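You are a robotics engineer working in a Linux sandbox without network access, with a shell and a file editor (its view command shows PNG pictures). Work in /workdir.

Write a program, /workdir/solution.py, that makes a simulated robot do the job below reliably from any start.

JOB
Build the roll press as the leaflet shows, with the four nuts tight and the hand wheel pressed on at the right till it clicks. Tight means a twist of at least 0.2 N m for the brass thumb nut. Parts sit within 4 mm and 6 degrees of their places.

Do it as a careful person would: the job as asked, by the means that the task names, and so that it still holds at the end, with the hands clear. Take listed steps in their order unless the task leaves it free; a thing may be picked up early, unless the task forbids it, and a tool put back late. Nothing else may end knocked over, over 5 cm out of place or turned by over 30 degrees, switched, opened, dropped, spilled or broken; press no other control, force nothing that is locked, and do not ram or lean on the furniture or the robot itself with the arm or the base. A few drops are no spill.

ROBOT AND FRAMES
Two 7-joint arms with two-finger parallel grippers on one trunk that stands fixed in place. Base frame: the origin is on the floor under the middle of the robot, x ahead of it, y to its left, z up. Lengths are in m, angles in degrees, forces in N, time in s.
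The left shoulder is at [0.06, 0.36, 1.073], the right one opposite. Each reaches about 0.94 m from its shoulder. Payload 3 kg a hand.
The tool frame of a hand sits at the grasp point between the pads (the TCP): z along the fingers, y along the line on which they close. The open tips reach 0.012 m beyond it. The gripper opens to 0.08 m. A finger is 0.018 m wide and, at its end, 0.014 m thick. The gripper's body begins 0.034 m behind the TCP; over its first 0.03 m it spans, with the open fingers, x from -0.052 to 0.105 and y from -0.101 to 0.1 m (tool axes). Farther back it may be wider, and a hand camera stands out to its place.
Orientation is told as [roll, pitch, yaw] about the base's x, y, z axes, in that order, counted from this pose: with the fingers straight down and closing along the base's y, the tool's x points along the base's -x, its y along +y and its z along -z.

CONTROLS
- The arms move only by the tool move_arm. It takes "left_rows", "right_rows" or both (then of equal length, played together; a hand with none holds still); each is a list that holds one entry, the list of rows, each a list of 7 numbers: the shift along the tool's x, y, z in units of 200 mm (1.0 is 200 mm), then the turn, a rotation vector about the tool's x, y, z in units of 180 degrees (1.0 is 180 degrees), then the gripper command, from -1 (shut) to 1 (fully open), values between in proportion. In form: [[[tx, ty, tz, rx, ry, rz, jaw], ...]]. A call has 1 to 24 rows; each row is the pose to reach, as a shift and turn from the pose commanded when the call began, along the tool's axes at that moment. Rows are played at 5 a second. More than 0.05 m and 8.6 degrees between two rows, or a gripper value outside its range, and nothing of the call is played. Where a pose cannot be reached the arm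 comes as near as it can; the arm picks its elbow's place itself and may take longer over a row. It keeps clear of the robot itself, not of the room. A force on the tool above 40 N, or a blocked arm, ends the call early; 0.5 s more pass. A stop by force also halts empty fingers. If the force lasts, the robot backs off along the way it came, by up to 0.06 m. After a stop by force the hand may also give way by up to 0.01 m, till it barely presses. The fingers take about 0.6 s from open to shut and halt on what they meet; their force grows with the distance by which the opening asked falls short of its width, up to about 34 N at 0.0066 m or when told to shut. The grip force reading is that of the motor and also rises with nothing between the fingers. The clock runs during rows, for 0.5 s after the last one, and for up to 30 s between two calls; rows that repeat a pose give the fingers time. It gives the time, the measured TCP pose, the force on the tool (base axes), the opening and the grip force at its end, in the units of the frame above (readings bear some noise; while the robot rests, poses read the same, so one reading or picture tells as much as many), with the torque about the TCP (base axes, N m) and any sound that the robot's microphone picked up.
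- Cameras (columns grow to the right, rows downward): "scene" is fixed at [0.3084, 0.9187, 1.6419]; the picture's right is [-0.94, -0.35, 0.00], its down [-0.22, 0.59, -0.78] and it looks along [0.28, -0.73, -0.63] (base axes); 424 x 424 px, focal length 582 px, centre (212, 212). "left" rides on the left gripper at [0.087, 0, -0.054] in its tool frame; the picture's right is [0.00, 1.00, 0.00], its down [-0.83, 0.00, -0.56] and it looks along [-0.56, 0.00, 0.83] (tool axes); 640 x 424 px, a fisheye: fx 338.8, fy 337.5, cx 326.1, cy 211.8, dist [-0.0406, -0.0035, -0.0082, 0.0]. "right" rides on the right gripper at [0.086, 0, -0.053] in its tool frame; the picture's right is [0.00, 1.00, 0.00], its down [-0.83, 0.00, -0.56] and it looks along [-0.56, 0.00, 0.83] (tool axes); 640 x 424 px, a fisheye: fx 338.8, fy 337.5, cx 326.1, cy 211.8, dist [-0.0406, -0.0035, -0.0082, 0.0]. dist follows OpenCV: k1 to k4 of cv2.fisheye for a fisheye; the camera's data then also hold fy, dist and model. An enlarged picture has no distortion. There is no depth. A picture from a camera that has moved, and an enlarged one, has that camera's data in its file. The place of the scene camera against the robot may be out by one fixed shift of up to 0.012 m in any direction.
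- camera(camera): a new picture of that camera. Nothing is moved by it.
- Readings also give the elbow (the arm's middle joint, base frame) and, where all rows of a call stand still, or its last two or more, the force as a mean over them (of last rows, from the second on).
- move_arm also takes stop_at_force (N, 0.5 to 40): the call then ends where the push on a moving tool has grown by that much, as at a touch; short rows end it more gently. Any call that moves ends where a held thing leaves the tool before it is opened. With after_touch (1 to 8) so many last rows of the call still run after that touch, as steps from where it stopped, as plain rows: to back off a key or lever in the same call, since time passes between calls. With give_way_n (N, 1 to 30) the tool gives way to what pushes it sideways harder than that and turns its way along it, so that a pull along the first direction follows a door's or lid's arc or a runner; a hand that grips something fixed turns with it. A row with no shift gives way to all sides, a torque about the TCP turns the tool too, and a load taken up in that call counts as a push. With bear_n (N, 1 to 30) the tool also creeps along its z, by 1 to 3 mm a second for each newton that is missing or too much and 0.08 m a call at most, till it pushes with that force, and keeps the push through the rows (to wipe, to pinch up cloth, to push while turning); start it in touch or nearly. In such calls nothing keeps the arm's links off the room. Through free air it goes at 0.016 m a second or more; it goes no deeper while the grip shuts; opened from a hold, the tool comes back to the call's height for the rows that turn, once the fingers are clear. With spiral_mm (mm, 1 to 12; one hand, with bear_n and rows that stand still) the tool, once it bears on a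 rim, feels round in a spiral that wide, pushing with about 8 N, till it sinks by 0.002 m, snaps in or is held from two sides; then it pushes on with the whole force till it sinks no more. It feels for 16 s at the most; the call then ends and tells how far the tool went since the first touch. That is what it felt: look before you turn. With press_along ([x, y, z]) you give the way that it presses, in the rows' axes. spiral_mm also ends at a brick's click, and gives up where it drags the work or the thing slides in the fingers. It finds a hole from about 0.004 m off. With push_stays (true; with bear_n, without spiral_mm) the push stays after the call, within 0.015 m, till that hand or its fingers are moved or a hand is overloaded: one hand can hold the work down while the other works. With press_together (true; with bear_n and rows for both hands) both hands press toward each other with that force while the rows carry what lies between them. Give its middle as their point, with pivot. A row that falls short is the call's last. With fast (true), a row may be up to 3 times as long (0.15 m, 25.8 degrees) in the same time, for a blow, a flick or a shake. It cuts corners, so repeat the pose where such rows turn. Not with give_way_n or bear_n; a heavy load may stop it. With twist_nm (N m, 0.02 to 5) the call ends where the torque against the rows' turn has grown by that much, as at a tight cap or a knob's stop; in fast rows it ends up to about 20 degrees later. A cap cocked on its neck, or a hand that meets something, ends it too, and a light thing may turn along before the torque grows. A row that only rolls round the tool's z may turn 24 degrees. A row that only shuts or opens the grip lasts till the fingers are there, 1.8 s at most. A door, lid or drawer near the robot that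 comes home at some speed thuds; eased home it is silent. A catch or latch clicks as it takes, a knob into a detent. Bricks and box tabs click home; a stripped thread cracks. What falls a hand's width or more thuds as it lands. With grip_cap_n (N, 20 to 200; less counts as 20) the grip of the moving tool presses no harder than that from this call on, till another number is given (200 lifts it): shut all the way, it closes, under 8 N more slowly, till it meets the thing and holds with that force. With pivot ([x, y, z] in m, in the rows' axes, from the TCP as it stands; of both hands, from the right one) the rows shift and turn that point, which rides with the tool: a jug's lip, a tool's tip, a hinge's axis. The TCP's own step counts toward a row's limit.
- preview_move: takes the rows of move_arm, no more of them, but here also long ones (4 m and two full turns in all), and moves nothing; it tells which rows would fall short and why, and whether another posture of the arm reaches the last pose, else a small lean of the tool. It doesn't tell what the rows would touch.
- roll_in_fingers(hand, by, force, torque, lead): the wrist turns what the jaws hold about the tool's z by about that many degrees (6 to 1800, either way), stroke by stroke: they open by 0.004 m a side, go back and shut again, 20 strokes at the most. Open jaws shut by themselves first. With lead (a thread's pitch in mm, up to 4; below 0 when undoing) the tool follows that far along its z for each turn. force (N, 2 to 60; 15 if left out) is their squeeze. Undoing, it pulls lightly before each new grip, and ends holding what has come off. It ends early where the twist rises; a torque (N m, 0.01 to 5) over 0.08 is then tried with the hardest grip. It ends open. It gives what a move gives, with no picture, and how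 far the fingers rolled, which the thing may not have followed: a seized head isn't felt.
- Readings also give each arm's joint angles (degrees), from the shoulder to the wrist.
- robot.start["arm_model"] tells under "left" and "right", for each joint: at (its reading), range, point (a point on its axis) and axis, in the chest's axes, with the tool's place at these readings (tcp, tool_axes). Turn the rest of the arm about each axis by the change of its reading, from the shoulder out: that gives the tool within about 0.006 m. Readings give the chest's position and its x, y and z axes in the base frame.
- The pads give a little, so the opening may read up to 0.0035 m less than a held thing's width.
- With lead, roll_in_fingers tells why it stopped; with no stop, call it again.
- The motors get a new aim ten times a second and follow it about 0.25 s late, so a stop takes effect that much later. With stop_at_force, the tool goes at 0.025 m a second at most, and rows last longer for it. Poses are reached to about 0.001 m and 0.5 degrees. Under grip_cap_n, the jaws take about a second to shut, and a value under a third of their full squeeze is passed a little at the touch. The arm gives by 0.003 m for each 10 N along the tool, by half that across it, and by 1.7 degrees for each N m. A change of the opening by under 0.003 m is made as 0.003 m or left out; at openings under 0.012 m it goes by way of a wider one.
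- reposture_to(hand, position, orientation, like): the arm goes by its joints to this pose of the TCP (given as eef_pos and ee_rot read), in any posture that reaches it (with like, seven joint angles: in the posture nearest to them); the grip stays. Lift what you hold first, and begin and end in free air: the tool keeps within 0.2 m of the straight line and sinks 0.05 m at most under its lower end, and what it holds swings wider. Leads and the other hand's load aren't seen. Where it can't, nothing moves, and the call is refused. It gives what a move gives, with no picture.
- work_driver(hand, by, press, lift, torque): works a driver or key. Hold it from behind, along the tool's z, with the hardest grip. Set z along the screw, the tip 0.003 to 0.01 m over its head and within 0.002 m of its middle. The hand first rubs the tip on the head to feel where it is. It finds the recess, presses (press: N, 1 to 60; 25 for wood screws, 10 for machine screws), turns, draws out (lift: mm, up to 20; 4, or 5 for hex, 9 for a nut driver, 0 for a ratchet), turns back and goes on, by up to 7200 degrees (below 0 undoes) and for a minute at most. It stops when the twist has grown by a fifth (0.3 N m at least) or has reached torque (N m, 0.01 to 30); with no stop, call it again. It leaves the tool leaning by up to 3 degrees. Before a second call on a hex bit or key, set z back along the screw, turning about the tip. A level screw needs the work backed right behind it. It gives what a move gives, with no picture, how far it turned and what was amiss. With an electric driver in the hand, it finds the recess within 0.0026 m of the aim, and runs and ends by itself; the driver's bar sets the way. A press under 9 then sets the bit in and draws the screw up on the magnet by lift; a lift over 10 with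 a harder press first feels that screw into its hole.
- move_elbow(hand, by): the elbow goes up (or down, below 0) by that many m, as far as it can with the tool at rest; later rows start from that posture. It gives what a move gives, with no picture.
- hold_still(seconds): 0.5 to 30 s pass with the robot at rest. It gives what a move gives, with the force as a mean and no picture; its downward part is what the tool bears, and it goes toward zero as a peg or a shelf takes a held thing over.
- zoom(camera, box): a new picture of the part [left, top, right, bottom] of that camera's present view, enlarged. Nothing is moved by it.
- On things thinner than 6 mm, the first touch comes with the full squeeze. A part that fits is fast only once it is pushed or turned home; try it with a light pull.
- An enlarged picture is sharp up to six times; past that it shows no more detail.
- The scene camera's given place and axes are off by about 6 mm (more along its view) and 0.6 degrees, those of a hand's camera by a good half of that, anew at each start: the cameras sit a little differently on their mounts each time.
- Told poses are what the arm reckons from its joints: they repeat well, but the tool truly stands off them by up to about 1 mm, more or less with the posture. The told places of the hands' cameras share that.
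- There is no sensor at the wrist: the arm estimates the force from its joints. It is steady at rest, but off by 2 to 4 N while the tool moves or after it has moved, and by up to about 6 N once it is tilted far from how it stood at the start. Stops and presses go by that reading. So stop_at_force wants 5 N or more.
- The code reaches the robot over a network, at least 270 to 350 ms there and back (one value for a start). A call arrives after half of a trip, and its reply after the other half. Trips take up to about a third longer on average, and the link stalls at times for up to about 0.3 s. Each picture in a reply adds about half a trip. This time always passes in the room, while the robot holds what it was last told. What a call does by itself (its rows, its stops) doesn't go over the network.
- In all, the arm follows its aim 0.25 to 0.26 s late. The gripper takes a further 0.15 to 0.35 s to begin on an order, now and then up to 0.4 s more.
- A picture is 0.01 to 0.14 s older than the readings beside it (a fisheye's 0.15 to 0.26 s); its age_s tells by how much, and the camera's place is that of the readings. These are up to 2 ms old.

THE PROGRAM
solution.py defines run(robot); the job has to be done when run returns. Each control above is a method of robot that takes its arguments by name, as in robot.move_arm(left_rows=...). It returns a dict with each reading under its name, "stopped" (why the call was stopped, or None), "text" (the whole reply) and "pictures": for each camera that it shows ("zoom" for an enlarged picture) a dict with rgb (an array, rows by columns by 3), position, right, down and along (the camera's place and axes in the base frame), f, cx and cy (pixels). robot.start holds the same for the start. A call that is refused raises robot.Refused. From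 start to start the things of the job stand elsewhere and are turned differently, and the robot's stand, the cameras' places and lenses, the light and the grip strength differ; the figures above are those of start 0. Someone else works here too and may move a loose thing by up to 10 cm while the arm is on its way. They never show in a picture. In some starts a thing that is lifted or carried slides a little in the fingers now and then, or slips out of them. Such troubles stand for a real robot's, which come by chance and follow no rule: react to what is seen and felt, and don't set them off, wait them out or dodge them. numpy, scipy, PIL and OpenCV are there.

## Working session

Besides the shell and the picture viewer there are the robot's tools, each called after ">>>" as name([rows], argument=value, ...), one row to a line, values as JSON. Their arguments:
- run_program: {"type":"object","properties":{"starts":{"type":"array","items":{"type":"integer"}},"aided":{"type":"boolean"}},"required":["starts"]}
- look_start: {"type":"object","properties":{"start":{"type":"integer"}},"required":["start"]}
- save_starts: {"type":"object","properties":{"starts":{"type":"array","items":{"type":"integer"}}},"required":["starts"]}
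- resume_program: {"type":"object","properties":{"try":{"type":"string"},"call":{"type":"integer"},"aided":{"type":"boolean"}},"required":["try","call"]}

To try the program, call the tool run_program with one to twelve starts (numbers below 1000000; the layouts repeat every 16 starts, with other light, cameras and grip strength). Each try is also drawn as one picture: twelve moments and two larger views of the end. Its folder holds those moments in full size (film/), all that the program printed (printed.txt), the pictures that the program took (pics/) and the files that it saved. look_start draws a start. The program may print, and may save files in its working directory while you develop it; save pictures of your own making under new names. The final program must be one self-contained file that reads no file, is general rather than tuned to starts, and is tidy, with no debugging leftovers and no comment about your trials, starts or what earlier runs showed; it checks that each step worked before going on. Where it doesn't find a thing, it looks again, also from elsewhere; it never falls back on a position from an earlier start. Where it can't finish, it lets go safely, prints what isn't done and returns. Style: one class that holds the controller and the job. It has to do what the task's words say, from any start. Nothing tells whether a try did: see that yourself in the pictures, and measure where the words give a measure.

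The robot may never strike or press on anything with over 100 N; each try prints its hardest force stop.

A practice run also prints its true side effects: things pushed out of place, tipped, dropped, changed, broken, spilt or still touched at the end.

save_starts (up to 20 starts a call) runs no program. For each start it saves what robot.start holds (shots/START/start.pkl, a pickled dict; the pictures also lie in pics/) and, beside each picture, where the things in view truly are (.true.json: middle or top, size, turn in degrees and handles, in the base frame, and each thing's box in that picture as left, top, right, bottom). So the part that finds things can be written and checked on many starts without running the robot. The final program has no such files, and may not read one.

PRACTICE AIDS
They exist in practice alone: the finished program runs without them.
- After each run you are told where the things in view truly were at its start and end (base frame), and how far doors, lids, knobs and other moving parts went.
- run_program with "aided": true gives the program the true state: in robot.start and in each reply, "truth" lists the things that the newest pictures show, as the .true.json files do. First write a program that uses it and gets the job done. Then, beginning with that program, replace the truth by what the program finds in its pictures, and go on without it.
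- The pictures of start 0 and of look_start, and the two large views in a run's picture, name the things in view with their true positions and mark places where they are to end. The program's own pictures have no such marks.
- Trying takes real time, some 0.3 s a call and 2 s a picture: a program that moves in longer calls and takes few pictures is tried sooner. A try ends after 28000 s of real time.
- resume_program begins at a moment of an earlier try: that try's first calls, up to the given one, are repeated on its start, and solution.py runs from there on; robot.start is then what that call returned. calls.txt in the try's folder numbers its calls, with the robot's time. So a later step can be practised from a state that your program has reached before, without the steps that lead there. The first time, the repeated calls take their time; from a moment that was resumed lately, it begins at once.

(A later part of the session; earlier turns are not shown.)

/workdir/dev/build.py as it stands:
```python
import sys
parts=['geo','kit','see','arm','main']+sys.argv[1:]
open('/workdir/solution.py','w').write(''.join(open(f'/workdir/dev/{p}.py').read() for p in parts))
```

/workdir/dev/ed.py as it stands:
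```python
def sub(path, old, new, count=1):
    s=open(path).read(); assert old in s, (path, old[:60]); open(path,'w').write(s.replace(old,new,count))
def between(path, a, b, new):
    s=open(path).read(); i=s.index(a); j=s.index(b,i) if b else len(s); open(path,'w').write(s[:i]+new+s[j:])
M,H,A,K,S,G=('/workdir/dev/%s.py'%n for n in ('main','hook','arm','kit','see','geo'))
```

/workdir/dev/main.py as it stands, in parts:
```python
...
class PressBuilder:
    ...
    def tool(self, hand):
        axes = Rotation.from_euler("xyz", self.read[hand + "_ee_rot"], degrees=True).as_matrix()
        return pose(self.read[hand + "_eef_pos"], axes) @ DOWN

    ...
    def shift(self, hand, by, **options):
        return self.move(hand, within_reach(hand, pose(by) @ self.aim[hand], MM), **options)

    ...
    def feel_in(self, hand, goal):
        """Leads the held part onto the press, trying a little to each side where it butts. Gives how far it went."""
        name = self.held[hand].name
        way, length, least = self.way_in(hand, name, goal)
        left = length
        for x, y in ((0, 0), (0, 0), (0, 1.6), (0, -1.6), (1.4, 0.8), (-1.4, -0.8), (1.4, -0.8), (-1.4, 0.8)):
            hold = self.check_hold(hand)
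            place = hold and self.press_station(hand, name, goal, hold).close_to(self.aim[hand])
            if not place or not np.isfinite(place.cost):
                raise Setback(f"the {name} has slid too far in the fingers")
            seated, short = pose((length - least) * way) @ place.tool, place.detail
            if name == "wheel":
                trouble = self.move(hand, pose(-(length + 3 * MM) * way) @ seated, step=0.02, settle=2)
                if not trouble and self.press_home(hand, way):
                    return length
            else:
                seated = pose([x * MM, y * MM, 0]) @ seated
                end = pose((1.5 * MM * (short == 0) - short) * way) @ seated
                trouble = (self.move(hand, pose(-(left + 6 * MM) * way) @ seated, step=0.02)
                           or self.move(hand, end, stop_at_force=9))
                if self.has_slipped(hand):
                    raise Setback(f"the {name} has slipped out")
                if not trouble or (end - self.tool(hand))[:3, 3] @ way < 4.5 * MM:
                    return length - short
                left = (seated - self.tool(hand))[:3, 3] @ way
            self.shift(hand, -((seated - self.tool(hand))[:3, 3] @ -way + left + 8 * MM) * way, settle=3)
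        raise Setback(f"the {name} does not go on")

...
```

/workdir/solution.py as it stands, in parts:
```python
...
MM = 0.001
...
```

```bash
cd /workdir && cat dev/geo.py; ls runs | tail -20
```

```text
"""Builds the hand roll press of the leaflet. Lengths are in m; a pose is a 4 x 4 matrix."""
import functools
import itertools

import cv2
import numpy as np
from scipy import ndimage, optimize
from scipy.spatial.transform import Rotation

MM = 0.001
X, Y, Z = np.eye(3)


class Record:
    """A few named values."""

    def __init__(self, **values):
        self.__dict__.update(values)


# ---------------------------------------------------------------- poses

def unit(v):
    return v / (np.linalg.norm(v, axis=-1, keepdims=True) + 1e-12)


def pose(at=(0, 0, 0), axes=np.eye(3)):
    out = np.eye(4)
    out[:3, :3], out[:3, 3] = axes, at
    return out


def turn(vector):
    """The turn by a rotation vector in degrees, as a pose."""
    return pose(axes=Rotation.from_rotvec(np.asarray(vector, float), degrees=True).as_matrix())


def turn_of(frame):
    return Rotation.from_matrix(frame[:3, :3]).as_rotvec(degrees=True)


def inv(frame):
    return pose(-frame[:3, :3].T @ frame[:3, 3], frame[:3, :3].T)


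def carry(frame, points):
    return np.asarray(points) @ frame[:3, :3].T + frame[:3, 3]


def nudge(change):
    """A small change, given as a shift in mm and a turn in degrees."""
    return pose(np.asarray(change[:3]) * MM) @ turn(change[3:6])


def heading(vector):
    return np.degrees(np.arctan2(vector[1], vector[0]))


def wrap(angle, period=360.0):
    return (angle + period / 2) % period - period / 2


# ---------------------------------------------------------------- shapes, given in mm

def box(middle, size, bevel=0.4):
    return Record(middle=np.array(middle) * MM, half=np.array(size) * MM / 2, axis=None, bevel=bevel * MM)


def rod(middle, axis, diameter, length, bevel=0.0):
    half = np.full(3, diameter * MM / 2)
    half[axis] = length * MM / 2
    return Record(middle=np.array(middle) * MM, half=half, axis=axis, bevel=bevel * MM,
                           radius=diameter * MM / 2)


def gap_to(solid, points):
    """Signed distance of points from a solid."""
    off = np.abs(points - solid.middle)
    if solid.axis is None:
        over = off - solid.half
    else:
        across = np.sqrt(np.maximum((off ** 2).sum(-1) - off[..., solid.axis] ** 2, 0))
        over = np.stack([across - solid.radius, off[..., solid.axis] - solid.half[solid.axis]], -1)
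    return np.linalg.norm(np.maximum(over, 0), axis=-1) + np.minimum(over.max(-1), 0)


def hit_depth(solid, eye, rays, shrink=0.0):
    """How many ray lengths from the eye each ray enters the solid; inf for a miss."""
    start, half = eye - solid.middle, solid.half - shrink
    rays = np.where(np.abs(rays) < 1e-9, 1e-9, rays)
    ends = np.stack([(-half - start) / rays, (half - start) / rays])
    near, far = ends.min(0).max(-1), ends.max(0).min(-1)
    if solid.axis is not None:
        flat = np.arange(3) != solid.axis
        a, b = (rays[..., flat] ** 2).sum(-1), rays[..., flat] @ start[flat]
        root = b * b - a * (start[flat] @ start[flat] - (solid.radius - shrink) ** 2)
        width = np.sqrt(np.maximum(root, 0))
        near = np.maximum(near, (-b - width) / a)
        far = np.where(root > 0, np.minimum(far, (-b + width) / a), -np.inf)
    return np.where((near < far) & (near > 0), near, np.inf)


def line(start, end, step):
    """Edge samples (point, direction) along a line."""
    count = max(int(np.linalg.norm(end - start) / step), 2)
    points = start + np.outer((np.arange(count) + 0.5) / count, end - start)
    return np.hstack([points, np.tile(unit(end - start), (count, 1))])


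def circle(middle, axis, radius, step):
    count = max(int(2 * np.pi * radius / step), 16)
    angle = np.arange(count)[:, None] * 2 * np.pi / count
    u, v = np.eye(3)[(axis + 1) % 3], np.eye(3)[(axis + 2) % 3]
    return np.hstack([middle + radius * (np.cos(angle) * u + np.sin(angle) * v), np.cos(angle) * v - np.sin(angle) * u])


def solid_edges(solid, eye, step):
    """Edge samples of one solid as seen from the eye. Well rounded edges count only on the outline."""
    found = []
    if solid.axis is not None:
        along = np.eye(3)[solid.axis]
        half = solid.half[solid.axis]
        to_eye = (eye - solid.middle) * (1 - along)
        cosine = solid.radius / max(np.linalg.norm(to_eye), 1e-6)
        for side in (-1, 1):
            if side * (eye - solid.middle) @ along > half or not solid.bevel:
                found.append(circle(solid.middle + side * half * along, solid.axis, solid.radius - solid.bevel, step))
            else:
                found.append(circle(solid.middle + side * (half - solid.bevel) * along, solid.axis, solid.radius, step))
            if cosine < 1:
                out = cosine * unit(to_eye) + side * np.sqrt(1 - cosine ** 2) * np.cross(along, unit(to_eye))
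                flank, reach = solid.middle + solid.radius * out, (half - solid.bevel) * along
                found.append(line(flank - reach, flank + reach, step))
        return found
    for axis, a, b in itertools.product(range(3), (-1, 1), (-1, 1)):
        along, u, v = np.eye(3)[axis], a * np.eye(3)[(axis + 1) % 3], b * np.eye(3)[(axis + 2) % 3]
        core = solid.middle + (u + v) * (solid.half - solid.bevel)
        facing = sum((eye - core) @ n > solid.bevel for n in (u, v))
        if facing == 0 or (facing == 2 and solid.bevel > MM):
            continue
        out = unit(u + v) if facing == 2 else unit(np.cross(along, eye - core))
        edge = core + solid.bevel * out * np.sign(out @ (u + v))
        reach = along * (solid.half[axis] - solid.bevel)
        found.append(line(edge - reach, edge + reach, step))
    return found


def skin(solids, step=4 * MM):
    """Points spread over the surface of solids."""
    found = []
    for solid in solids:
        ticks = [np.linspace(-half, half, int(np.ceil(2 * half / step)) + 1) for half in solid.half]
        points = np.stack(np.meshgrid(*ticks), -1).reshape(-1, 3)
        points = points[(np.abs(points) > solid.half - 1e-6).any(1)]
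        if solid.axis is not None:
            flat = np.arange(3) != solid.axis
            across = np.linalg.norm(points[:, flat], axis=1, keepdims=True)
            points[:, flat] *= solid.radius / np.maximum(across, solid.radius)
        found.append(points + solid.middle)
    return np.vstack(found)


def shape(solids, grooves=(), marks=(), step=1.5):
    """A thing made of solids, with grooves cut across the first one and further edges (marks) on its faces."""
    marks = list(marks)
    for groove in grooves:
        along = np.eye(3)[groove.axis] * solids[0].half[groove.axis]
        for side in (-1, 1):
            rim = circle(groove.middle + side * along, groove.axis, groove.radius, step * MM)
            marks.append(rim[gap_to(solids[0], rim[:, :3]) < 1e-6])
            lip = groove.middle + side * groove.radius * X
            marks.append(line(lip - along, lip + along, step * MM))
    hulls = [skin([solid], solid.half.max() if solid.axis is None else solid.radius / 2) for solid in solids]
    return Record(solids=solids, grooves=grooves, marks=marks, hulls=hulls, step=step * MM)


def seen_edges(thing, eye):
    """The edge samples of a shape that it does not hide itself."""
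    edges = np.vstack([part for solid in thing.solids for part in solid_edges(solid, eye, thing.step)])
    for groove in thing.grooves:
        edges = edges[gap_to(groove, edges[:, :3]) > 0]
    edges = np.vstack([edges, *thing.marks])
    for solid in thing.solids:
        shrink = max(0.15 * MM, 1.05 * solid.bevel if solid.axis is None else 0)
        rays = edges[:, :3] - eye
        hidden = hit_depth(solid, eye, rays, shrink) < 1
        if solid.axis is not None and solid.bevel:
            hidden &= hit_depth(solid, eye, rays) < 1 - 2 * solid.bevel / np.linalg.norm(rays, axis=1)
        edges = edges[~hidden]
    return edges


# ---------------------------------------------------------------- pictures

def to_pixels(view, points):
    """Pixels of points given in the camera's frame."""
    x, y, z = np.moveaxis(points, -1, 0)
    if view.dist is None:
        scale = 1 / np.maximum(z, 1e-3)
    else:
        radius = np.hypot(x, y) + 1e-12
        angle = np.minimum(np.arctan2(radius, z), 1.5)
        scale = angle * np.polyval([*view.dist[::-1], 1], angle ** 2) / radius
    return np.stack([x * scale, y * scale], -1) * view.focal + view.centre


def to_rays(view, pixels):
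    """Unit rays through pixels, in the camera's frame."""
    flat = (pixels - view.centre) / view.focal
    if view.dist is None:
        return unit(np.concatenate([flat, np.ones_like(flat[..., :1])], -1))
    radius = np.linalg.norm(flat, axis=-1, keepdims=True)
    angle = radius
    for _ in range(6):
        angle = np.minimum(radius / np.polyval([*view.dist[::-1], 1], angle ** 2), 1.5)
    return np.concatenate([unit(flat) * np.sin(angle), np.cos(angle)], -1)


def in_picture(view, pixels, border=2):
    return ((pixels > border) & (pixels < np.array(view.lab.shape[1::-1]) - 1 - border)).all(-1)


def sample(image, pixels):
    flat = pixels.reshape(-1, pixels.shape[-2], 2).astype(np.float32)
    out = cv2.remap(image, flat[..., 0], flat[..., 1], cv2.INTER_LINEAR, borderMode=cv2.BORDER_REPLICATE)
    return out.reshape(pixels.shape[:-1] + image.shape[2:])


def lay_edges(view, thing, frame, covers=()):
    """Points, pixels and pixel normals of a shape's edges. Poses are in the camera's frame."""
    edges = seen_edges(thing, inv(frame)[:3, 3])
    points = carry(frame, edges[:, :3])
    pixels = to_pixels(view, points)
    keep = in_picture(view, pixels, 4) & (points[:, 2] > 0.02)
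    for cover, place in covers:
        eye = inv(place)
        for solid in cover.solids:
            keep &= hit_depth(solid, eye[:3, 3], points @ eye[:3, :3].T, -0.7 * MM) > 1
    along = unit(to_pixels(view, carry(frame, edges[:, :3] + 0.1 * MM * edges[:, 3:])) - pixels)
    return edges[keep, :3], pixels[keep], (along[:, ::-1] * [1, -1])[keep]


def find_edges(view, pixels, normals, reach):
    """The offset of the likeliest colour edge across each sample, and how far to trust it."""
    steps = np.arange(-np.ceil(reach) - 1, np.ceil(reach) + 2)
    across = pixels[:, None] + steps[:, None] * normals[:, None]
    along = normals[:, None, ::-1] * [1, -1]
    profile = sum(sample(view.lab, across + k * along) for k in (-1.5, 0, 1.5)) / 3
    slope = np.linalg.norm(ndimage.gaussian_filter1d(profile, 1.0, axis=1, order=1, mode="nearest"), axis=2)
    before, here, after = slope[:, :-2], slope[:, 1:-1], slope[:, 2:]
    merit = np.where((here >= before) & (here > after), np.sqrt(here) * np.exp(-(steps[1:-1] / reach) ** 2), 0)
    best = np.arange(len(pixels)), merit.argmax(1)
    fine = (before[best] - after[best]) / np.minimum(2 * (before[best] - 2 * here[best] + after[best]), -1e-6)
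    trust = np.clip((here[best] - 0.35) / 1.2, 0, 1) * (merit[best] > 0)
    return steps[1:-1][best[1]] + np.clip(fine, -1, 1), trust


def edge_maps(lab):
    """How strong an edge each pixel has across each of six directions."""
    smooth = cv2.GaussianBlur(lab, (0, 0), 1.2)
    down, right = np.gradient(smooth, axis=(0, 1))
    return np.array([np.linalg.norm(np.cos(angle) * right + np.sin(angle) * down, axis=2) ** 0.5
                     for angle in np.arange(6) * np.pi / 6])


def sweep(view, thing, place, covers, ticks):
    """The numbers, among all mixes of their ticks, that lay a shape on the strongest edges."""
    points, pixels, normals = lay_edges(view, thing, place(np.zeros(len(ticks))), covers)
    spots = pixels
    for axis, values in zip(np.eye(len(ticks)), ticks):
        moves = [to_pixels(view, carry(place(value * axis), points)) - pixels for value in values]
        spots = spots[..., None, :, :] + np.float32(moves)
    column, row = np.moveaxis(np.clip(spots + 0.5, 0, np.array(view.lab.shape[1::-1]) - 1).astype(int), -1, 0)
    facing = np.round(np.arctan2(normals[:, 1], normals[:, 0]) * 6 / np.pi).astype(int) % 6
    strength = view.edges[facing, row, column].sum(-1)
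    return np.array([values[n] for values, n in zip(ticks, np.unravel_index(strength.argmax(), strength.shape))])


def fit_edges(terms, spread, reaches, start=None):
    """Finds the numbers that lay shapes on their edges in pictures.

    A term is (view, shape, the shape's pose in the camera as a function of the numbers, covers). The numbers
    are expected within spread of zero. Reaches are the search widths in mm, round by round. Gives the numbers
    and, for each term's edge samples, how surely (0 to 1) they were found where they should be.
    """
    spread = np.asarray(spread, float)
    numbers = np.zeros(len(spread)) if start is None else np.array(start, float)
    for reach in reaches:
        matches, hits = [], []
        for view, thing, place, covers in terms:
            frame = place(numbers)
            points, pixels, normals = lay_edges(view, thing, frame, covers)
            if len(points) < 8:
                hits.append(np.zeros(1))
                continue
            per_mm = view.focal[0] * MM / np.median(np.linalg.norm(carry(frame, points), axis=1))
            width = max(reach * per_mm, 1.6)
            offsets, trust = find_edges(view, pixels, normals, width)
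            hits.append(trust * (np.abs(offsets) < max(0.5 * per_mm, 1.0)))
            matches.append((view, place, points, pixels + offsets[:, None] * normals, normals, trust, width / 3))
        if not matches:
            break

        def misses(values):
            return np.concatenate([((to_pixels(view, carry(place(values), points)) - aims) * normals).sum(1) / scale
                                   for view, place, points, aims, normals, _, scale in matches])

        miss = misses(numbers)
        slopes = np.stack([misses(numbers + 0.01 * axis) - miss for axis in np.eye(len(numbers))], 1) / 0.01
        trust = np.concatenate([match[5] for match in matches])
        step = np.zeros(len(numbers))
        for _ in range(5):
            weighted = slopes.T * (trust / (1 + (miss + slopes @ step) ** 2))
            step = -np.linalg.solve(weighted @ slopes + np.diag(4 / spread ** 2),
                                    weighted @ miss + 4 * numbers / spread ** 2)
        numbers += step
    return numbers, hits


def best_fit(term, ticks, spread):
    """The better of two edge fits of one shape: from where it is expected, and from the best of a sweep."""
    fits = [fit_edges([term], spread, [2.5, 1.8, 1.2, 1, 1], start) for start in (None, sweep(*term, ticks))]
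    numbers, (hits,) = max(fits, key=lambda fit: fit[1][0].mean())
    return numbers, hits
005_start11
005_start14
005_start3
005_start7
006_start14
007_start0
007_start1
007_start11
007_start2
007_start3
007_start5
007_start7
007_start8
008_start0
008_start2
008_start5
008_start7
009_start0
009_start2
009_start5
```

```bash
cd /workdir && cat > /tmp/e.py <<'EOF'
exec(open('/workdir/dev/ed.py').read())
sub(M,'''            self.shift(hand, -((seated - self.tool(hand))[:3, 3] @ -way + left + 8 * MM) * way, settle=3)
''','''            back = left + 8 * MM - (seated - self.tool(hand))[:3, 3] @ way
            self.shift(hand, -back * way, settle=3)
''')
EOF
python3 /tmp/e.py
cat > dev/lint.py <<'EOF'
import ast,sys,builtins,symtable
src=open(sys.argv[1] if len(sys.argv)>1 else '/workdir/solution.py').read()
top=symtable.symtable(src,'s','exec'); defined={s.get_name() for s in top.get_symbols() if s.is_assigned() or s.is_imported() or s.is_namespace()}|set(dir(builtins))
used=set()
def walk(t):
    for s in t.get_symbols():
        if s.is_global() and s.is_referenced():
            used.add(s.get_name())
            if s.get_name() not in defined: print('undefined',s.get_name(),'in',t.get_name())
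        elif t.get_type()=='function' and s.is_local() and not s.is_referenced() and not s.get_name().startswith(('_','.')) and not any(s.get_name() in [x.get_name() for x in c.get_symbols()] for c in t.get_children()): print('unused local',s.get_name(),'in',t.get_name())
    for c in t.get_children(): walk(c)
walk(top)
print('unused globals',sorted(defined-set(dir(builtins))-used))
tree=ast.parse(src)
attrs={n.attr for n in ast.walk(tree) if isinstance(n,ast.Attribute) and isinstance(n.ctx,ast.Load)}
for c in tree.body:
    if isinstance(c,ast.ClassDef):
        ms={f.name for f in c.body if isinstance(f,ast.FunctionDef)}
        print(c.name,'unused methods',sorted(m for m in ms if m not in attrs and not m.startswith('__')))
        if c.name=='PressBuilder':
            st={n.attr for n in ast.walk(c) if isinstance(n,ast.Attribute) and isinstance(n.value,ast.Name) and n.value.id=='self' and isinstance(n.ctx,ast.Store)}
            print(' unknown self.',{n.attr for n in ast.walk(c) if isinstance(n,ast.Attribute) and isinstance(n.value,ast.Name) and n.value.id=='self'}-st-ms)
print('long lines',[i+1 for i,l in enumerate(src.split('\n')) if len(l)>120][:40])
EOF
python3 dev/build.py hook r_quick && python3 dev/lint.py; sed -n 283,300p dev/main.py
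```

```text
unused local step in skin
unused local down in edge_maps
unused local right in edge_maps
unused local points in sweep
unused local axis in sweep
unused local values in misses
unused local spread in best_fit
unused local axis in spins
unused local height in top_grips
unused local width in top_grips
unused local facing in all_round_grips
unused local width in all_round_grips
unused local backs in all_round_grips
unused local cost in all_round_grips
unused local middle in all_round_grips
unused local colours in kind
unused local name in pair
unused local height in pair
unused local name in four
unused local height in four
unused local least in patches
unused local most in patches
unused local numbers in patches
unused local stats in patches
unused local number in match_outline
unused local gain in match_outline
unused local view in in_camera
unused local covers in find_parts
unused local covers in find_cradle
unused local guess in find_cradle
unused local height in map_bench
unused local foot in map_bench
unused local opening in gripper
unused local links in gripper
unused local opening in gripper_cover
unused local links in gripper_cover
unused local base in viewpoints
unused local side in viewpoints
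unused local local in least_gaps
unused local under in height_over
unused local down in height_over
unused local but in obstacles
unused local name in plan
unused local bearing in spin_nut
unused local hold in put_aside
unused local self in tell
unused local s in reducer_override
unused globals ['io', 'run', 'to_rays']
Record unused methods []
Station unused methods []
Setback unused methods []
PressBuilder unused methods []
 unknown self. set()
Counter unused methods []
Pick unused methods ['reducer_override']
Dev unused methods []
long lines [399, 418, 642, 800, 833, 1674, 1678, 1721, 1722, 1730, 1739, 1743, 1748, 1763, 1782, 1783, 1785, 1789]

    def shun(self, hand, tools):
        """A cost for tool poses like those that have gone wrong before."""
        cost = np.zeros(tools.shape[:-2])
        for tried, tool in self.shunned:
            if tried == hand:
                cost += 60 * ((np.linalg.norm(tools[..., :3, 3] - tool[:3, 3], axis=-1) < 0.16)
                              & ((tools[..., :3, :3] * tool[:3, :3]).sum((-1, -2)) > 2.8))
        return cost

    def table_station(self, hand, name, frame, but, hold=None):
        """The ways of holding a part that lies, or is to lie, on the table."""
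        kind, points = one_grip(name, hold), self.obstacles(hand, but)
        points = points[np.linalg.norm(points[:, :2] - frame[:2, 3], axis=1) < 0.45]
        own, posts = carry(frame, kind.points), carry(self.base[hand], POST_POINTS)

        def extra(hold, tools):
            bodies, hovers = limbs(hand, tools, hold.opening), pose(APPROACH * Z) @ tools
```

View /workdir/start0/pics/000_scene.png

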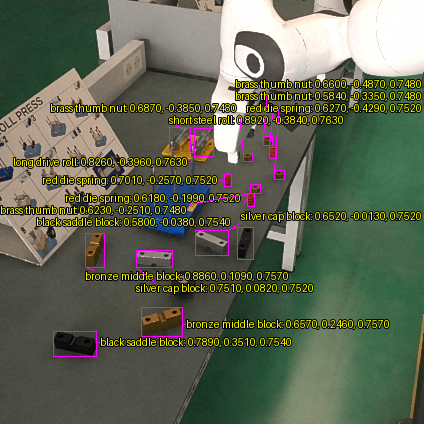

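```bash
cd /workdir && ls -t v | tail -60 | tr '\n' ' '; ls runs | head -20 | tr '\n' ' '; ls runs/001*/pics | head -30
```

```text
a.png lay.png b.png m.png o.png leaf.png all_h3.png all_h2.png all_h1.png all_h0.png all_scene.png 002_start12 003_start12 004_start12 005_start0 005_start1 005_start11 005_start14 005_start3 005_start7 006_start14 007_start0 007_start1 007_start11 007_start2 007_start3 007_start5 007_start7 007_start8 008_start0 008_start2 ls: cannot access 'runs/001*/pics': No such file or directory
```

View /workdir/v/leaf.png

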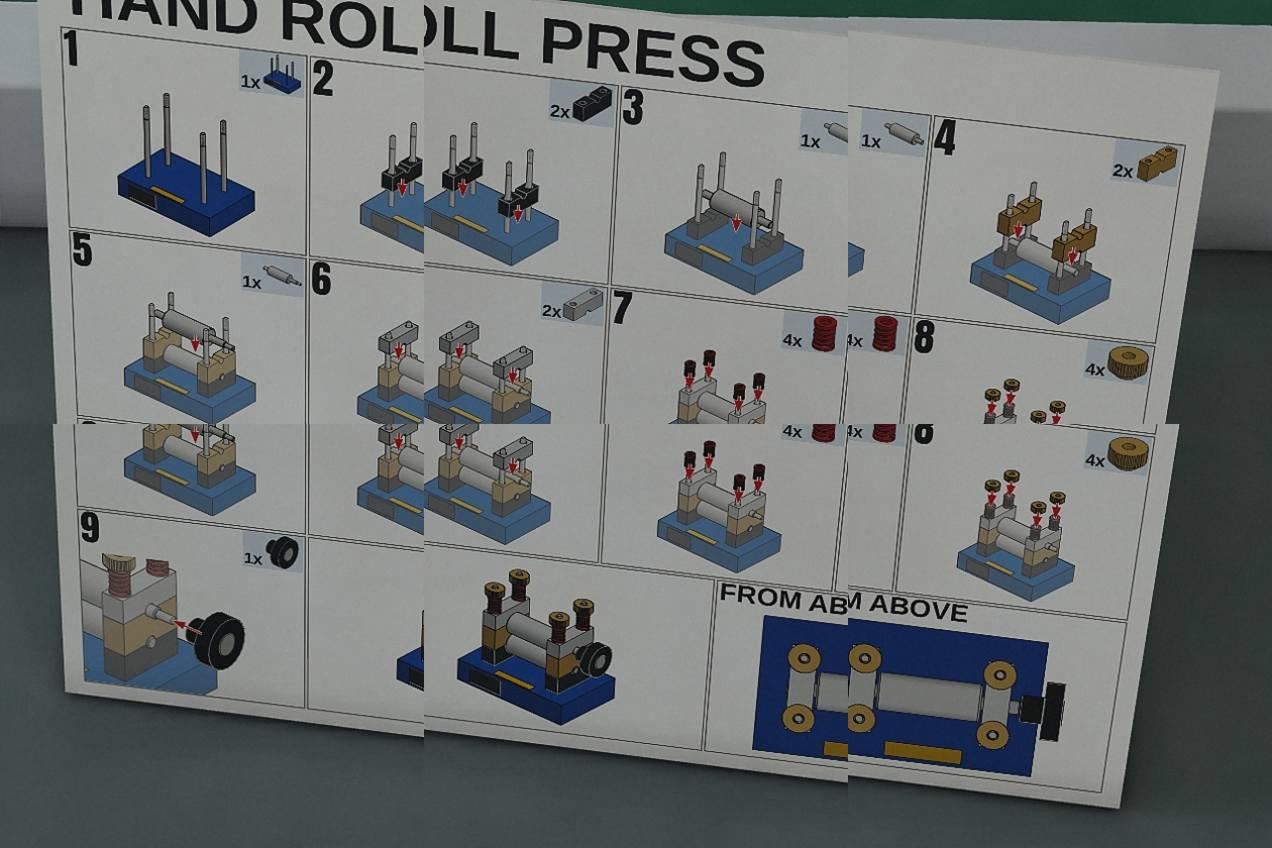

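>>> run_program(starts=[1,3,4,5,6,7,8,9,10,11], aided=true)

```text
start 1: the program ran to its end; ended at 976 s after 357 calls; force stops 0; side effects: none; picture: runs/010_start1/film.png
truly, at the start (base frame, m): black saddle block middle [0.657, 0.058, 0.754], turned 167.0 degrees; black saddle block middle [0.65, 0.5, 0.754], turned 49.0 degrees; bronze middle block middle [0.748, 0.279, 0.757], turned 119.0 degrees; bronze middle block middle [0.627, 0.379, 0.757], turned -148.0 degrees; silver cap block middle [0.731, 0.405, 0.752], turned 87.0 degrees; silver cap block middle [0.902, 0.164, 0.752], turned 69.0 degrees; short steel roll middle [0.769, -0.199, 0.763], turned 170.0 degrees; long drive roll middle [0.702, -0.199, 0.763], turned 170.0 degrees; red die spring middle [0.648, -0.02, 0.752], turned -121.0 degrees; red die spring middle [0.746, -0.419, 0.752], turned 42.0 degrees; red die spring middle [0.787, -0.323, 0.752], turned 75.0 degrees; red die spring middle [0.751, -0.083, 0.752], turned -92.0 degrees; brass thumb nut middle [0.843, -0.073, 0.748], turned -93.0 degrees; brass thumb nut middle [0.596, -0.04, 0.748], turned -110.0 degrees; brass thumb nut middle [0.591, -0.139, 0.748], turned -148.0 degrees; brass thumb nut middle [0.588, -0.339, 0.748], turned -72.0 degrees
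truly, at the end (base frame, m): black saddle block middle [0.78, 0.048, 0.794], turned 90.0 degrees; black saddle block middle [0.781, 0.152, 0.794], turned 90.0 degrees; bronze middle block middle [0.781, 0.152, 0.825], turned 90.0 degrees; bronze middle block middle [0.78, 0.048, 0.825], turned 90.0 degrees; silver cap block middle [0.781, 0.152, 0.855], turned 90.0 degrees; silver cap block middle [0.78, 0.048, 0.855], turned 90.0 degrees; short steel roll middle [0.78, 0.1, 0.807], turned 180.0 degrees; long drive roll middle [0.78, 0.091, 0.842], turned 179.0 degrees; red die spring middle [0.808, 0.152, 0.88], turned -180.0 degrees; red die spring middle [0.807, 0.048, 0.88], turned -166.0 degrees; red die spring middle [0.753, 0.048, 0.88], turned 105.0 degrees; red die spring middle [0.753, 0.152, 0.88], turned -84.0 degrees; brass thumb nut middle [0.807, 0.048, 0.908], turned -77.0 degrees; brass thumb nut middle [0.807, 0.152, 0.9], turned -127.0 degrees; brass thumb nut middle [0.753, 0.152, 0.908], turned -118.0 degrees; brass thumb nut middle [0.753, 0.048, 0.908], turned 93.0 degrees

start 3: the program ran to its end; ended at 1117 s after 398 calls; force stops 0; side effects: none; picture: runs/010_start3/film.png
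truly, at the start (base frame, m): black saddle block middle [0.693, 0.342, 0.754], turned -87.0 degrees; black saddle block middle [0.642, 0.518, 0.754], turned 5.0 degrees; bronze middle block middle [0.844, 0.28, 0.757], turned 134.0 degrees; bronze middle block middle [0.65, 0.035, 0.757], turned -61.0 degrees; silver cap block middle [0.722, 0.495, 0.752], turned 26.0 degrees; silver cap block middle [0.891, 0.133, 0.752], turned -135.0 degrees; short steel roll middle [0.908, -0.252, 0.763], turned -171.0 degrees; long drive roll middle [0.845, -0.273, 0.763], turned -171.0 degrees; red die spring middle [0.762, -0.145, 0.752], turned 34.0 degrees; red die spring middle [0.616, -0.145, 0.752], turned -58.0 degrees; red die spring middle [0.582, -0.202, 0.752], turned -50.0 degrees; red die spring middle [0.606, -0.402, 0.752], turned 36.0 degrees; brass thumb nut middle [0.661, -0.145, 0.748], turned 155.0 degrees; brass thumb nut middle [0.714, -0.325, 0.748], turned 83.0 degrees; brass thumb nut middle [0.618, -0.322, 0.748], turned -46.0 degrees; brass thumb nut middle [0.794, -0.415, 0.748], turned -19.0 degrees
truly, at the end (base frame, m): black saddle block middle [0.78, -0.052, 0.794], turned 90.0 degrees; black saddle block middle [0.781, 0.052, 0.794], turned 90.0 degrees; bronze middle block middle [0.78, -0.052, 0.825], turned 90.0 degrees; bronze middle block middle [0.781, 0.052, 0.825], turned -90.0 degrees; silver cap block middle [0.78, 0.052, 0.855], turned 90.0 degrees; silver cap block middle [0.78, -0.052, 0.855], turned -90.0 degrees; short steel roll middle [0.781, 0.0, 0.807], turned 180.0 degrees; long drive roll middle [0.781, -0.009, 0.842], turned 0.0 degrees; red die spring middle [0.753, -0.052, 0.88], turned 46.0 degrees; red die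 spring middle [0.806, -0.052, 0.88], turned -161.0 degrees; brass thumb nut middle [0.753, -0.052, 0.9], turned 36.0 degrees; brass thumb nut middle [0.753, 0.052, 0.908], turned 69.0 degrees; brass thumb nut middle [0.807, 0.052, 0.908], turned -91.0 degrees; brass thumb nut middle [0.807, -0.052, 0.908], turned 13.0 degrees; black hand wheel middle [0.781, -0.084, 0.842], turned -180.0 degrees

start 4: the program ran to its end; ended at 1008 s after 347 calls; force stops 0; side effects: none; picture: runs/010_start4/film.png
truly, at the start (base frame, m): black saddle block middle [0.657, 0.308, 0.754], turned 44.0 degrees; black saddle block middle [0.859, 0.047, 0.754], turned 79.0 degrees; bronze middle block middle [0.612, -0.149, 0.757], turned -120.0 degrees; bronze middle block middle [0.891, 0.335, 0.757], turned -90.0 degrees; silver cap block middle [0.584, 0.325, 0.752], turned -18.0 degrees; silver cap block middle [0.763, 0.16, 0.752], turned -100.0 degrees; short steel roll middle [0.869, -0.409, 0.763], turned 173.0 degrees; long drive roll middle [0.802, -0.412, 0.763], turned 173.0 degrees; red die spring middle [0.628, -0.024, 0.752], turned 78.0 degrees; red die spring middle [0.762, -0.238, 0.752], turned -65.0 degrees; red die spring middle [0.716, -0.265, 0.752], turned 140.0 degrees; red die spring middle [0.682, -0.156, 0.752], turned 9.0 degrees; brass thumb nut middle [0.8, -0.306, 0.748], turned -84.0 degrees; brass thumb nut middle [0.605, -0.302, 0.748], turned 7.0 degrees; brass thumb nut middle [0.609, -0.382, 0.748], turned 169.0 degrees; brass thumb nut middle [0.708, -0.408, 0.748], turned -5.0 degrees
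truly, at the end (base frame, m): black saddle block middle [0.78, -0.048, 0.794], turned -90.0 degrees; black saddle block middle [0.78, -0.152, 0.794], turned 90.0 degrees; bronze middle block middle [0.78, -0.152, 0.825], turned 90.0 degrees; bronze middle block middle [0.78, -0.048, 0.825], turned -90.0 degrees; silver cap block middle [0.78, -0.048, 0.855], turned 90.0 degrees; silver cap block middle [0.78, -0.152, 0.855], turned -90.0 degrees; short steel roll middle [0.78, -0.101, 0.807], turned 180.0 degrees; red die spring middle [0.753, -0.048, 0.88], turned 81.0 degrees; red die spring middle [0.753, -0.152, 0.88], turned 138.0 degrees; red die spring middle [0.807, -0.153, 0.88], turned 69.0 degrees; brass thumb nut middle [0.753, -0.152, 0.908], turned -84.0 degrees; brass thumb nut middle [0.753, -0.048, 0.908], turned 24.0 degrees; brass thumb nut middle [0.807, -0.048, 0.908], turned -73.0 degrees; brass thumb nut middle [0.807, -0.152, 0.9], turned 1.0 degrees; black hand wheel middle [0.78, -0.184, 0.842], turned 0.0 degrees

start 5: the program ran to its end; ended at 993 s after 399 calls; force stops 0; side effects: none; picture: runs/010_start5/film.png
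truly, at the start (base frame, m): black saddle block middle [0.758, 0.489, 0.754], turned -126.0 degrees; black saddle block middle [0.832, 0.24, 0.754], turned -25.0 degrees; bronze middle block middle [0.763, 0.299, 0.757], turned -174.0 degrees; bronze middle block middle [0.857, 0.394, 0.757], turned -111.0 degrees; silver cap block middle [0.611, -0.004, 0.752], turned -114.0 degrees; silver cap block middle [0.64, 0.314, 0.752], turned -135.0 degrees; short steel roll middle [0.811, -0.21, 0.763], turned -162.0 degrees; long drive roll middle [0.752, -0.242, 0.763], turned -162.0 degrees; red die spring middle [0.748, -0.367, 0.752], turned 119.0 degrees; red die spring middle [0.796, -0.482, 0.752], turned -146.0 degrees; red die spring middle [0.691, 0.086, 0.752], turned -4.0 degrees; red die spring middle [0.628, -0.151, 0.752], turned 57.0 degrees; brass thumb nut middle [0.596, -0.063, 0.748], turned 43.0 degrees; brass thumb nut middle [0.657, -0.334, 0.748], turned -29.0 degrees; brass thumb nut middle [0.681, -0.394, 0.748], turned -79.0 degrees; brass thumb nut middle [0.579, -0.336, 0.748], turned -25.0 degrees
truly, at the end (base frame, m): black saddle block middle [0.78, 0.051, 0.794], turned -90.0 degrees; black saddle block middle [0.78, -0.052, 0.794], turned -90.0 degrees; bronze middle block middle [0.78, 0.052, 0.825], turned -90.0 degrees; bronze middle block middle [0.78, -0.052, 0.825], turned -90.0 degrees; silver cap block middle [0.78, 0.051, 0.855], turned -90.0 degrees; silver cap block middle [0.78, -0.052, 0.855], turned 90.0 degrees; short steel roll middle [0.78, 0.0, 0.807], turned 0.0 degrees; long drive roll middle [0.78, -0.01, 0.842], turned 0.0 degrees; red die spring middle [0.807, -0.052, 0.88], turned 90.0 degrees; brass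 thumb nut middle [0.753, 0.052, 0.9], turned -28.0 degrees; brass thumb nut middle [0.807, -0.052, 0.908], turned 77.0 degrees; brass thumb nut middle [0.753, -0.052, 0.908], turned -2.0 degrees; brass thumb nut middle [0.807, 0.052, 0.908], turned -129.0 degrees; black hand wheel middle [0.78, -0.085, 0.842], turned 0.0 degrees

start 6: the program ran to its end; ended at 1237 s after 486 calls; force stops 0; side effects: none; picture: runs/010_start6/film.png
truly, at the start (base frame, m): black saddle block middle [0.818, 0.195, 0.754], turned -43.0 degrees; black saddle block middle [0.891, 0.154, 0.754], turned 13.0 degrees; bronze middle block middle [0.745, 0.504, 0.757], turned -123.0 degrees; bronze middle block middle [0.839, 0.292, 0.757], turned 142.0 degrees; silver cap block middle [0.607, 0.375, 0.752], turned 147.0 degrees; silver cap block middle [0.754, 0.311, 0.752], turned -144.0 degrees; short steel roll middle [0.857, -0.299, 0.763], turned -174.0 degrees; long drive roll middle [0.793, -0.318, 0.763], turned -174.0 degrees; red die spring middle [0.718, -0.431, 0.752], turned -57.0 degrees; red die spring middle [0.678, -0.094, 0.752], turned -41.0 degrees; red die spring middle [0.814, -0.119, 0.752], turned -87.0 degrees; red die spring middle [0.584, -0.034, 0.752], turned 67.0 degrees; brass thumb nut middle [0.629, -0.156, 0.748], turned 130.0 degrees; brass thumb nut middle [0.657, -0.329, 0.748], turned 127.0 degrees; brass thumb nut middle [0.707, -0.221, 0.748], turned 98.0 degrees; brass thumb nut middle [0.604, -0.4, 0.748], turned 45.0 degrees
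truly, at the end (base frame, m): black saddle block middle [0.781, 0.052, 0.794], turned -90.0 degrees; black saddle block middle [0.78, -0.052, 0.794], turned 90.0 degrees; bronze middle block middle [0.78, 0.052, 0.825], turned -90.0 degrees; bronze middle block middle [0.78, -0.052, 0.825], turned 90.0 degrees; silver cap block middle [0.78, -0.052, 0.855], turned -90.0 degrees; silver cap block middle [0.781, 0.052, 0.855], turned -89.0 degrees; short steel roll middle [0.78, -0.001, 0.807], turned 180.0 degrees; long drive roll middle [0.78, -0.01, 0.842], turned 0.0 degrees; red die spring middle [0.753, -0.052, 0.88], turned 18.0 degrees; red die spring middle [0.806, 0.052, 0.88], turned -42.0 degrees; red die spring middle [0.807, -0.052, 0.88], turned 166.0 degrees; red die spring middle [0.753, 0.052, 0.88], turned 96.0 degrees; brass thumb nut middle [0.753, 0.052, 0.9], turned 101.0 degrees; brass thumb nut middle [0.807, -0.052, 0.908], turned 66.0 degrees; brass thumb nut middle [0.753, -0.052, 0.908], turned 158.0 degrees; brass thumb nut middle [0.807, 0.052, 0.908], turned 15.0 degrees

start 7: the program ran to its end; ended at 968 s after 367 calls; force stops 0; side effects: none; picture: runs/010_start7/film.png
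truly, at the start (base frame, m): black saddle block middle [0.718, 0.451, 0.754], turned 159.0 degrees; black saddle block middle [0.699, 0.658, 0.754], turned 40.0 degrees; bronze middle block middle [0.633, 0.482, 0.757], turned -98.0 degrees; bronze middle block middle [0.848, 0.426, 0.757], turned -55.0 degrees; silver cap block middle [0.627, 0.668, 0.752], turned -11.0 degrees; silver cap block middle [0.668, 0.262, 0.752], turned 27.0 degrees; short steel roll middle [0.842, -0.077, 0.763], turned -144.0 degrees; long drive roll middle [0.796, -0.125, 0.763], turned -144.0 degrees; red die spring middle [0.735, 0.031, 0.752], turned 108.0 degrees; red die spring middle [0.693, 0.067, 0.752], turned -47.0 degrees; red die spring middle [0.65, 0.112, 0.752], turned 70.0 degrees; red die spring middle [0.706, -0.242, 0.752], turned 145.0 degrees; brass thumb nut middle [0.685, -0.014, 0.748], turned 44.0 degrees; brass thumb nut middle [0.604, -0.023, 0.748], turned 136.0 degrees; brass thumb nut middle [0.593, -0.115, 0.748], turned -101.0 degrees; brass thumb nut middle [0.597, -0.277, 0.748], turned -144.0 degrees
truly, at the end (base frame, m): black saddle block middle [0.78, 0.148, 0.794], turned 90.0 degrees; black saddle block middle [0.78, 0.252, 0.794], turned 90.0 degrees; bronze middle block middle [0.781, 0.252, 0.825], turned -90.0 degrees; bronze middle block middle [0.781, 0.148, 0.825], turned -90.0 degrees; silver cap block middle [0.627, 0.668, 0.752], turned -11.0 degrees; silver cap block middle [0.668, 0.262, 0.752], turned 27.0 degrees; short steel roll middle [0.78, 0.199, 0.807], turned 0.0 degrees; long drive roll middle [0.79, 0.189, 0.848], turned -169.0 degrees; red die spring middle [0.735, 0.031, 0.752], turned 108.0 degrees; red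 die spring middle [0.693, 0.067, 0.752], turned -47.0 degrees; red die spring middle [0.65, 0.112, 0.752], turned 70.0 degrees; red die spring middle [0.706, -0.242, 0.752], turned 145.0 degrees; brass thumb nut middle [0.685, -0.014, 0.748], turned 44.0 degrees; brass thumb nut middle [0.604, -0.023, 0.748], turned 136.0 degrees; brass thumb nut middle [0.593, -0.115, 0.748], turned -101.0 degrees; brass thumb nut middle [0.597, -0.277, 0.748], turned -144.0 degrees
Not done: long roll, cap, spring, nut, wheel (no long roll is to be seen).

start 8: the program ran to its end; ended at 1116 s after 360 calls; force stops 0; side effects: none; picture: runs/010_start8/film.png
truly, at the start (base frame, m): black saddle block middle [0.692, 0.287, 0.754], turned -84.0 degrees; black saddle block middle [0.63, 0.369, 0.754], turned -76.0 degrees; bronze middle block middle [0.861, 0.445, 0.757], turned -142.0 degrees; bronze middle block middle [0.733, -0.018, 0.757], turned -89.0 degrees; silver cap block middle [0.831, 0.284, 0.752], turned -78.0 degrees; silver cap block middle [0.634, 0.164, 0.752], turned 161.0 degrees; short steel roll middle [0.796, -0.209, 0.763], turned 177.0 degrees; long drive roll middle [0.729, -0.217, 0.763], turned 177.0 degrees; red die spring middle [0.86, -0.041, 0.752], turned -157.0 degrees; red die spring middle [0.772, -0.086, 0.752], turned -141.0 degrees; red die spring middle [0.694, -0.07, 0.752], turned -140.0 degrees; red die spring middle [0.661, -0.136, 0.752], turned 128.0 degrees; brass thumb nut middle [0.639, -0.034, 0.748], turned -33.0 degrees; brass thumb nut middle [0.615, -0.144, 0.748], turned -107.0 degrees; brass thumb nut middle [0.585, -0.24, 0.748], turned -40.0 degrees; brass thumb nut middle [0.657, -0.243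, 0.748], turned -151.0 degrees
truly, at the end (base frame, m): black saddle block middle [0.78, 0.152, 0.794], turned -90.0 degrees; black saddle block middle [0.78, 0.049, 0.794], turned 90.0 degrees; bronze middle block middle [0.78, 0.152, 0.825], turned -90.0 degrees; bronze middle block middle [0.781, 0.049, 0.825], turned -90.0 degrees; silver cap block middle [0.78, 0.152, 0.855], turned 90.0 degrees; silver cap block middle [0.781, 0.049, 0.855], turned 90.0 degrees; short steel roll middle [0.78, 0.101, 0.807], turned -180.0 degrees; long drive roll middle [0.781, 0.09, 0.842], turned -180.0 degrees; red die spring middle [0.753, 0.049, 0.88], turned 100.0 degrees; red die spring middle [0.807, 0.049, 0.88], turned -171.0 degrees; red die spring middle [0.752, 0.152, 0.88], turned 98.0 degrees; brass thumb nut middle [0.807, 0.152, 0.9], turned -49.0 degrees; brass thumb nut middle [0.753, 0.152, 0.908], turned -31.0 degrees; brass thumb nut middle [0.753, 0.048, 0.908], turned -23.0 degrees; brass thumb nut middle [0.807, 0.048, 0.908], turned 29.0 degrees; black hand wheel middle [0.781, 0.015, 0.842], turned 0.0 degrees

start 9: the program ran to its end; ended at 1802 s after 550 calls; force stops 0; side effects: none; picture: runs/010_start9/film.png
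truly, at the start (base frame, m): black saddle block middle [0.763, 0.184, 0.754], turned -95.0 degrees; black saddle block middle [0.641, 0.235, 0.754], turned -80.0 degrees; bronze middle block middle [0.709, 0.313, 0.757], turned -104.0 degrees; bronze middle block middle [0.805, 0.376, 0.757], turned 51.0 degrees; silver cap block middle [0.677, 0.448, 0.752], turned -109.0 degrees; silver cap block middle [0.869, 0.162, 0.752], turned 42.0 degrees; short steel roll middle [0.804, -0.25, 0.763], turned 168.0 degrees; long drive roll middle [0.737, -0.248, 0.763], turned 168.0 degrees; red die spring middle [0.741, -0.376, 0.752], turned -169.0 degrees; red die spring middle [0.607, -0.084, 0.752], turned -77.0 degrees; red die spring middle [0.593, -0.149, 0.752], turned 73.0 degrees; red die spring middle [0.603, -0.009, 0.752], turned 93.0 degrees; brass thumb nut middle [0.684, 0.018, 0.748], turned -75.0 degrees; brass thumb nut middle [0.647, -0.231, 0.748], turned -55.0 degrees; brass thumb nut middle [0.647, -0.311, 0.748], turned -110.0 degrees; brass thumb nut middle [0.65, -0.417, 0.748], turned -87.0 degrees
truly, at the end (base frame, m): black saddle block middle [0.78, 0.051, 0.794], turned -90.0 degrees; black saddle block middle [0.779, -0.052, 0.794], turned 90.0 degrees; bronze middle block middle [0.779, -0.053, 0.825], turned 90.0 degrees; bronze middle block middle [0.78, 0.052, 0.825], turned 90.0 degrees; silver cap block middle [0.78, 0.052, 0.855], turned -90.0 degrees; silver cap block middle [0.779, -0.052, 0.855], turned 90.0 degrees; short steel roll middle [0.78, -0.002, 0.807], turned 0.0 degrees; long drive roll middle [0.78, -0.009, 0.842], turned 0.0 degrees; red die spring middle [0.806, -0.053, 0.88], turned 160.0 degrees; red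 die spring middle [0.753, 0.052, 0.88], turned -62.0 degrees; red die spring middle [0.807, 0.052, 0.88], turned 144.0 degrees; red die spring middle [0.752, -0.052, 0.88], turned 152.0 degrees; brass thumb nut middle [0.807, 0.052, 0.908], turned -60.0 degrees; brass thumb nut middle [0.753, -0.052, 0.9], turned -26.0 degrees; brass thumb nut middle [0.753, 0.052, 0.908], turned 163.0 degrees; brass thumb nut middle [0.807, -0.052, 0.908], turned 32.0 degrees

start 10: the program ran to its end; ended at 1921 s after 588 calls; force stops 0; side effects: none; picture: runs/010_start10/film.png
truly, at the start (base frame, m): black saddle block middle [0.676, 0.324, 0.754], turned -102.0 degrees; black saddle block middle [0.895, 0.262, 0.754], turned -168.0 degrees; bronze middle block middle [0.94, 0.368, 0.757], turned 64.0 degrees; bronze middle block middle [0.799, 0.384, 0.757], turned 19.0 degrees; silver cap block middle [0.732, 0.232, 0.752], turned -150.0 degrees; silver cap block middle [0.848, 0.18, 0.752], turned -116.0 degrees; short steel roll middle [0.808, -0.288, 0.763], turned 172.0 degrees; long drive roll middle [0.742, -0.289, 0.763], turned 172.0 degrees; red die spring middle [0.676, -0.059, 0.752], turned 22.0 degrees; red die spring middle [0.615, -0.153, 0.752], turned -180.0 degrees; red die spring middle [0.634, 0.019, 0.752], turned 30.0 degrees; red die spring middle [0.664, -0.454, 0.752], turned 162.0 degrees; brass thumb nut middle [0.579, -0.063, 0.748], turned -28.0 degrees; brass thumb nut middle [0.605, -0.254, 0.748], turned -41.0 degrees; brass thumb nut middle [0.615, -0.361, 0.748], turned 95.0 degrees; brass thumb nut middle [0.594, -0.434, 0.748], turned 153.0 degrees
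truly, at the end (base frame, m): black saddle block middle [0.78, -0.052, 0.794], turned 90.0 degrees; black saddle block middle [0.78, 0.052, 0.794], turned 90.0 degrees; bronze middle block middle [0.779, -0.052, 0.825], turned 89.0 degrees; bronze middle block middle [0.781, 0.052, 0.825], turned -90.0 degrees; silver cap block middle [0.78, 0.052, 0.855], turned 90.0 degrees; silver cap block middle [0.779, -0.052, 0.855], turned -91.0 degrees; short steel roll middle [0.78, 0.0, 0.807], turned 0.0 degrees; long drive roll middle [0.78, -0.009, 0.842], turned 179.0 degrees; red die spring middle [0.753, -0.052, 0.88], turned 50.0 degrees; red die spring middle [0.753, 0.052, 0.88], turned -62.0 degrees; red die spring middle [0.806, -0.052, 0.88], turned 140.0 degrees; red die spring middle [0.806, 0.052, 0.88], turned 55.0 degrees; brass thumb nut middle [0.753, 0.052, 0.9], turned -60.0 degrees; brass thumb nut middle [0.807, 0.052, 0.908], turned -136.0 degrees; brass thumb nut middle [0.753, -0.052, 0.908], turned 156.0 degrees; brass thumb nut middle [0.807, -0.052, 0.908], turned -88.0 degrees

start 11: the program ran to its end; ended at 1697 s after 426 calls; force stops 0; side effects: none; picture: runs/010_start11/film.png
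truly, at the start (base frame, m): black saddle block middle [0.856, 0.054, 0.754], turned -118.0 degrees; black saddle block middle [0.749, 0.108, 0.754], turned -146.0 degrees; bronze middle block middle [0.883, 0.217, 0.757], turned -65.0 degrees; bronze middle block middle [0.618, 0.368, 0.757], turned -129.0 degrees; silver cap block middle [0.763, 0.244, 0.752], turned 149.0 degrees; silver cap block middle [0.753, 0.374, 0.752], turned 58.0 degrees; short steel roll middle [0.81, -0.366, 0.763], turned -175.0 degrees; long drive roll middle [0.745, -0.383, 0.763], turned -175.0 degrees; red die spring middle [0.625, -0.082, 0.752], turned 47.0 degrees; red die spring middle [0.606, -0.259, 0.752], turned 55.0 degrees; red die spring middle [0.867, -0.177, 0.752], turned 109.0 degrees; red die spring middle [0.88, -0.283, 0.752], turned -12.0 degrees; brass thumb nut middle [0.704, -0.241, 0.748], turned 86.0 degrees; brass thumb nut middle [0.621, -0.319, 0.748], turned -40.0 degrees; brass thumb nut middle [0.604, -0.37, 0.748], turned 21.0 degrees; brass thumb nut middle [0.689, -0.543, 0.748], turned -70.0 degrees
truly, at the end (base frame, m): black saddle block middle [0.78, -0.152, 0.794], turned -90.0 degrees; black saddle block middle [0.781, -0.048, 0.794], turned 90.0 degrees; bronze middle block middle [0.78, -0.152, 0.825], turned -90.0 degrees; bronze middle block middle [0.78, -0.048, 0.825], turned 90.0 degrees; silver cap block middle [0.78, -0.152, 0.855], turned -90.0 degrees; silver cap block middle [0.78, -0.048, 0.855], turned -90.0 degrees; short steel roll middle [0.78, -0.1, 0.807], turned 180.0 degrees; long drive roll middle [0.78, -0.109, 0.842], turned 180.0 degrees; red die spring middle [0.807, -0.152, 0.88], turned 105.0 degrees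; red die spring middle [0.753, -0.151, 0.88], turned 83.0 degrees; red die spring middle [0.807, -0.048, 0.88], turned 113.0 degrees; red die spring middle [0.753, -0.048, 0.88], turned 3.0 degrees; brass thumb nut middle [0.807, -0.152, 0.9], turned 53.0 degrees; brass thumb nut middle [0.753, -0.048, 0.908], turned -28.0 degrees; brass thumb nut middle [0.807, -0.048, 0.908], turned 138.0 degrees; brass thumb nut middle [0.753, -0.152, 0.908], turned 18.0 degrees
```

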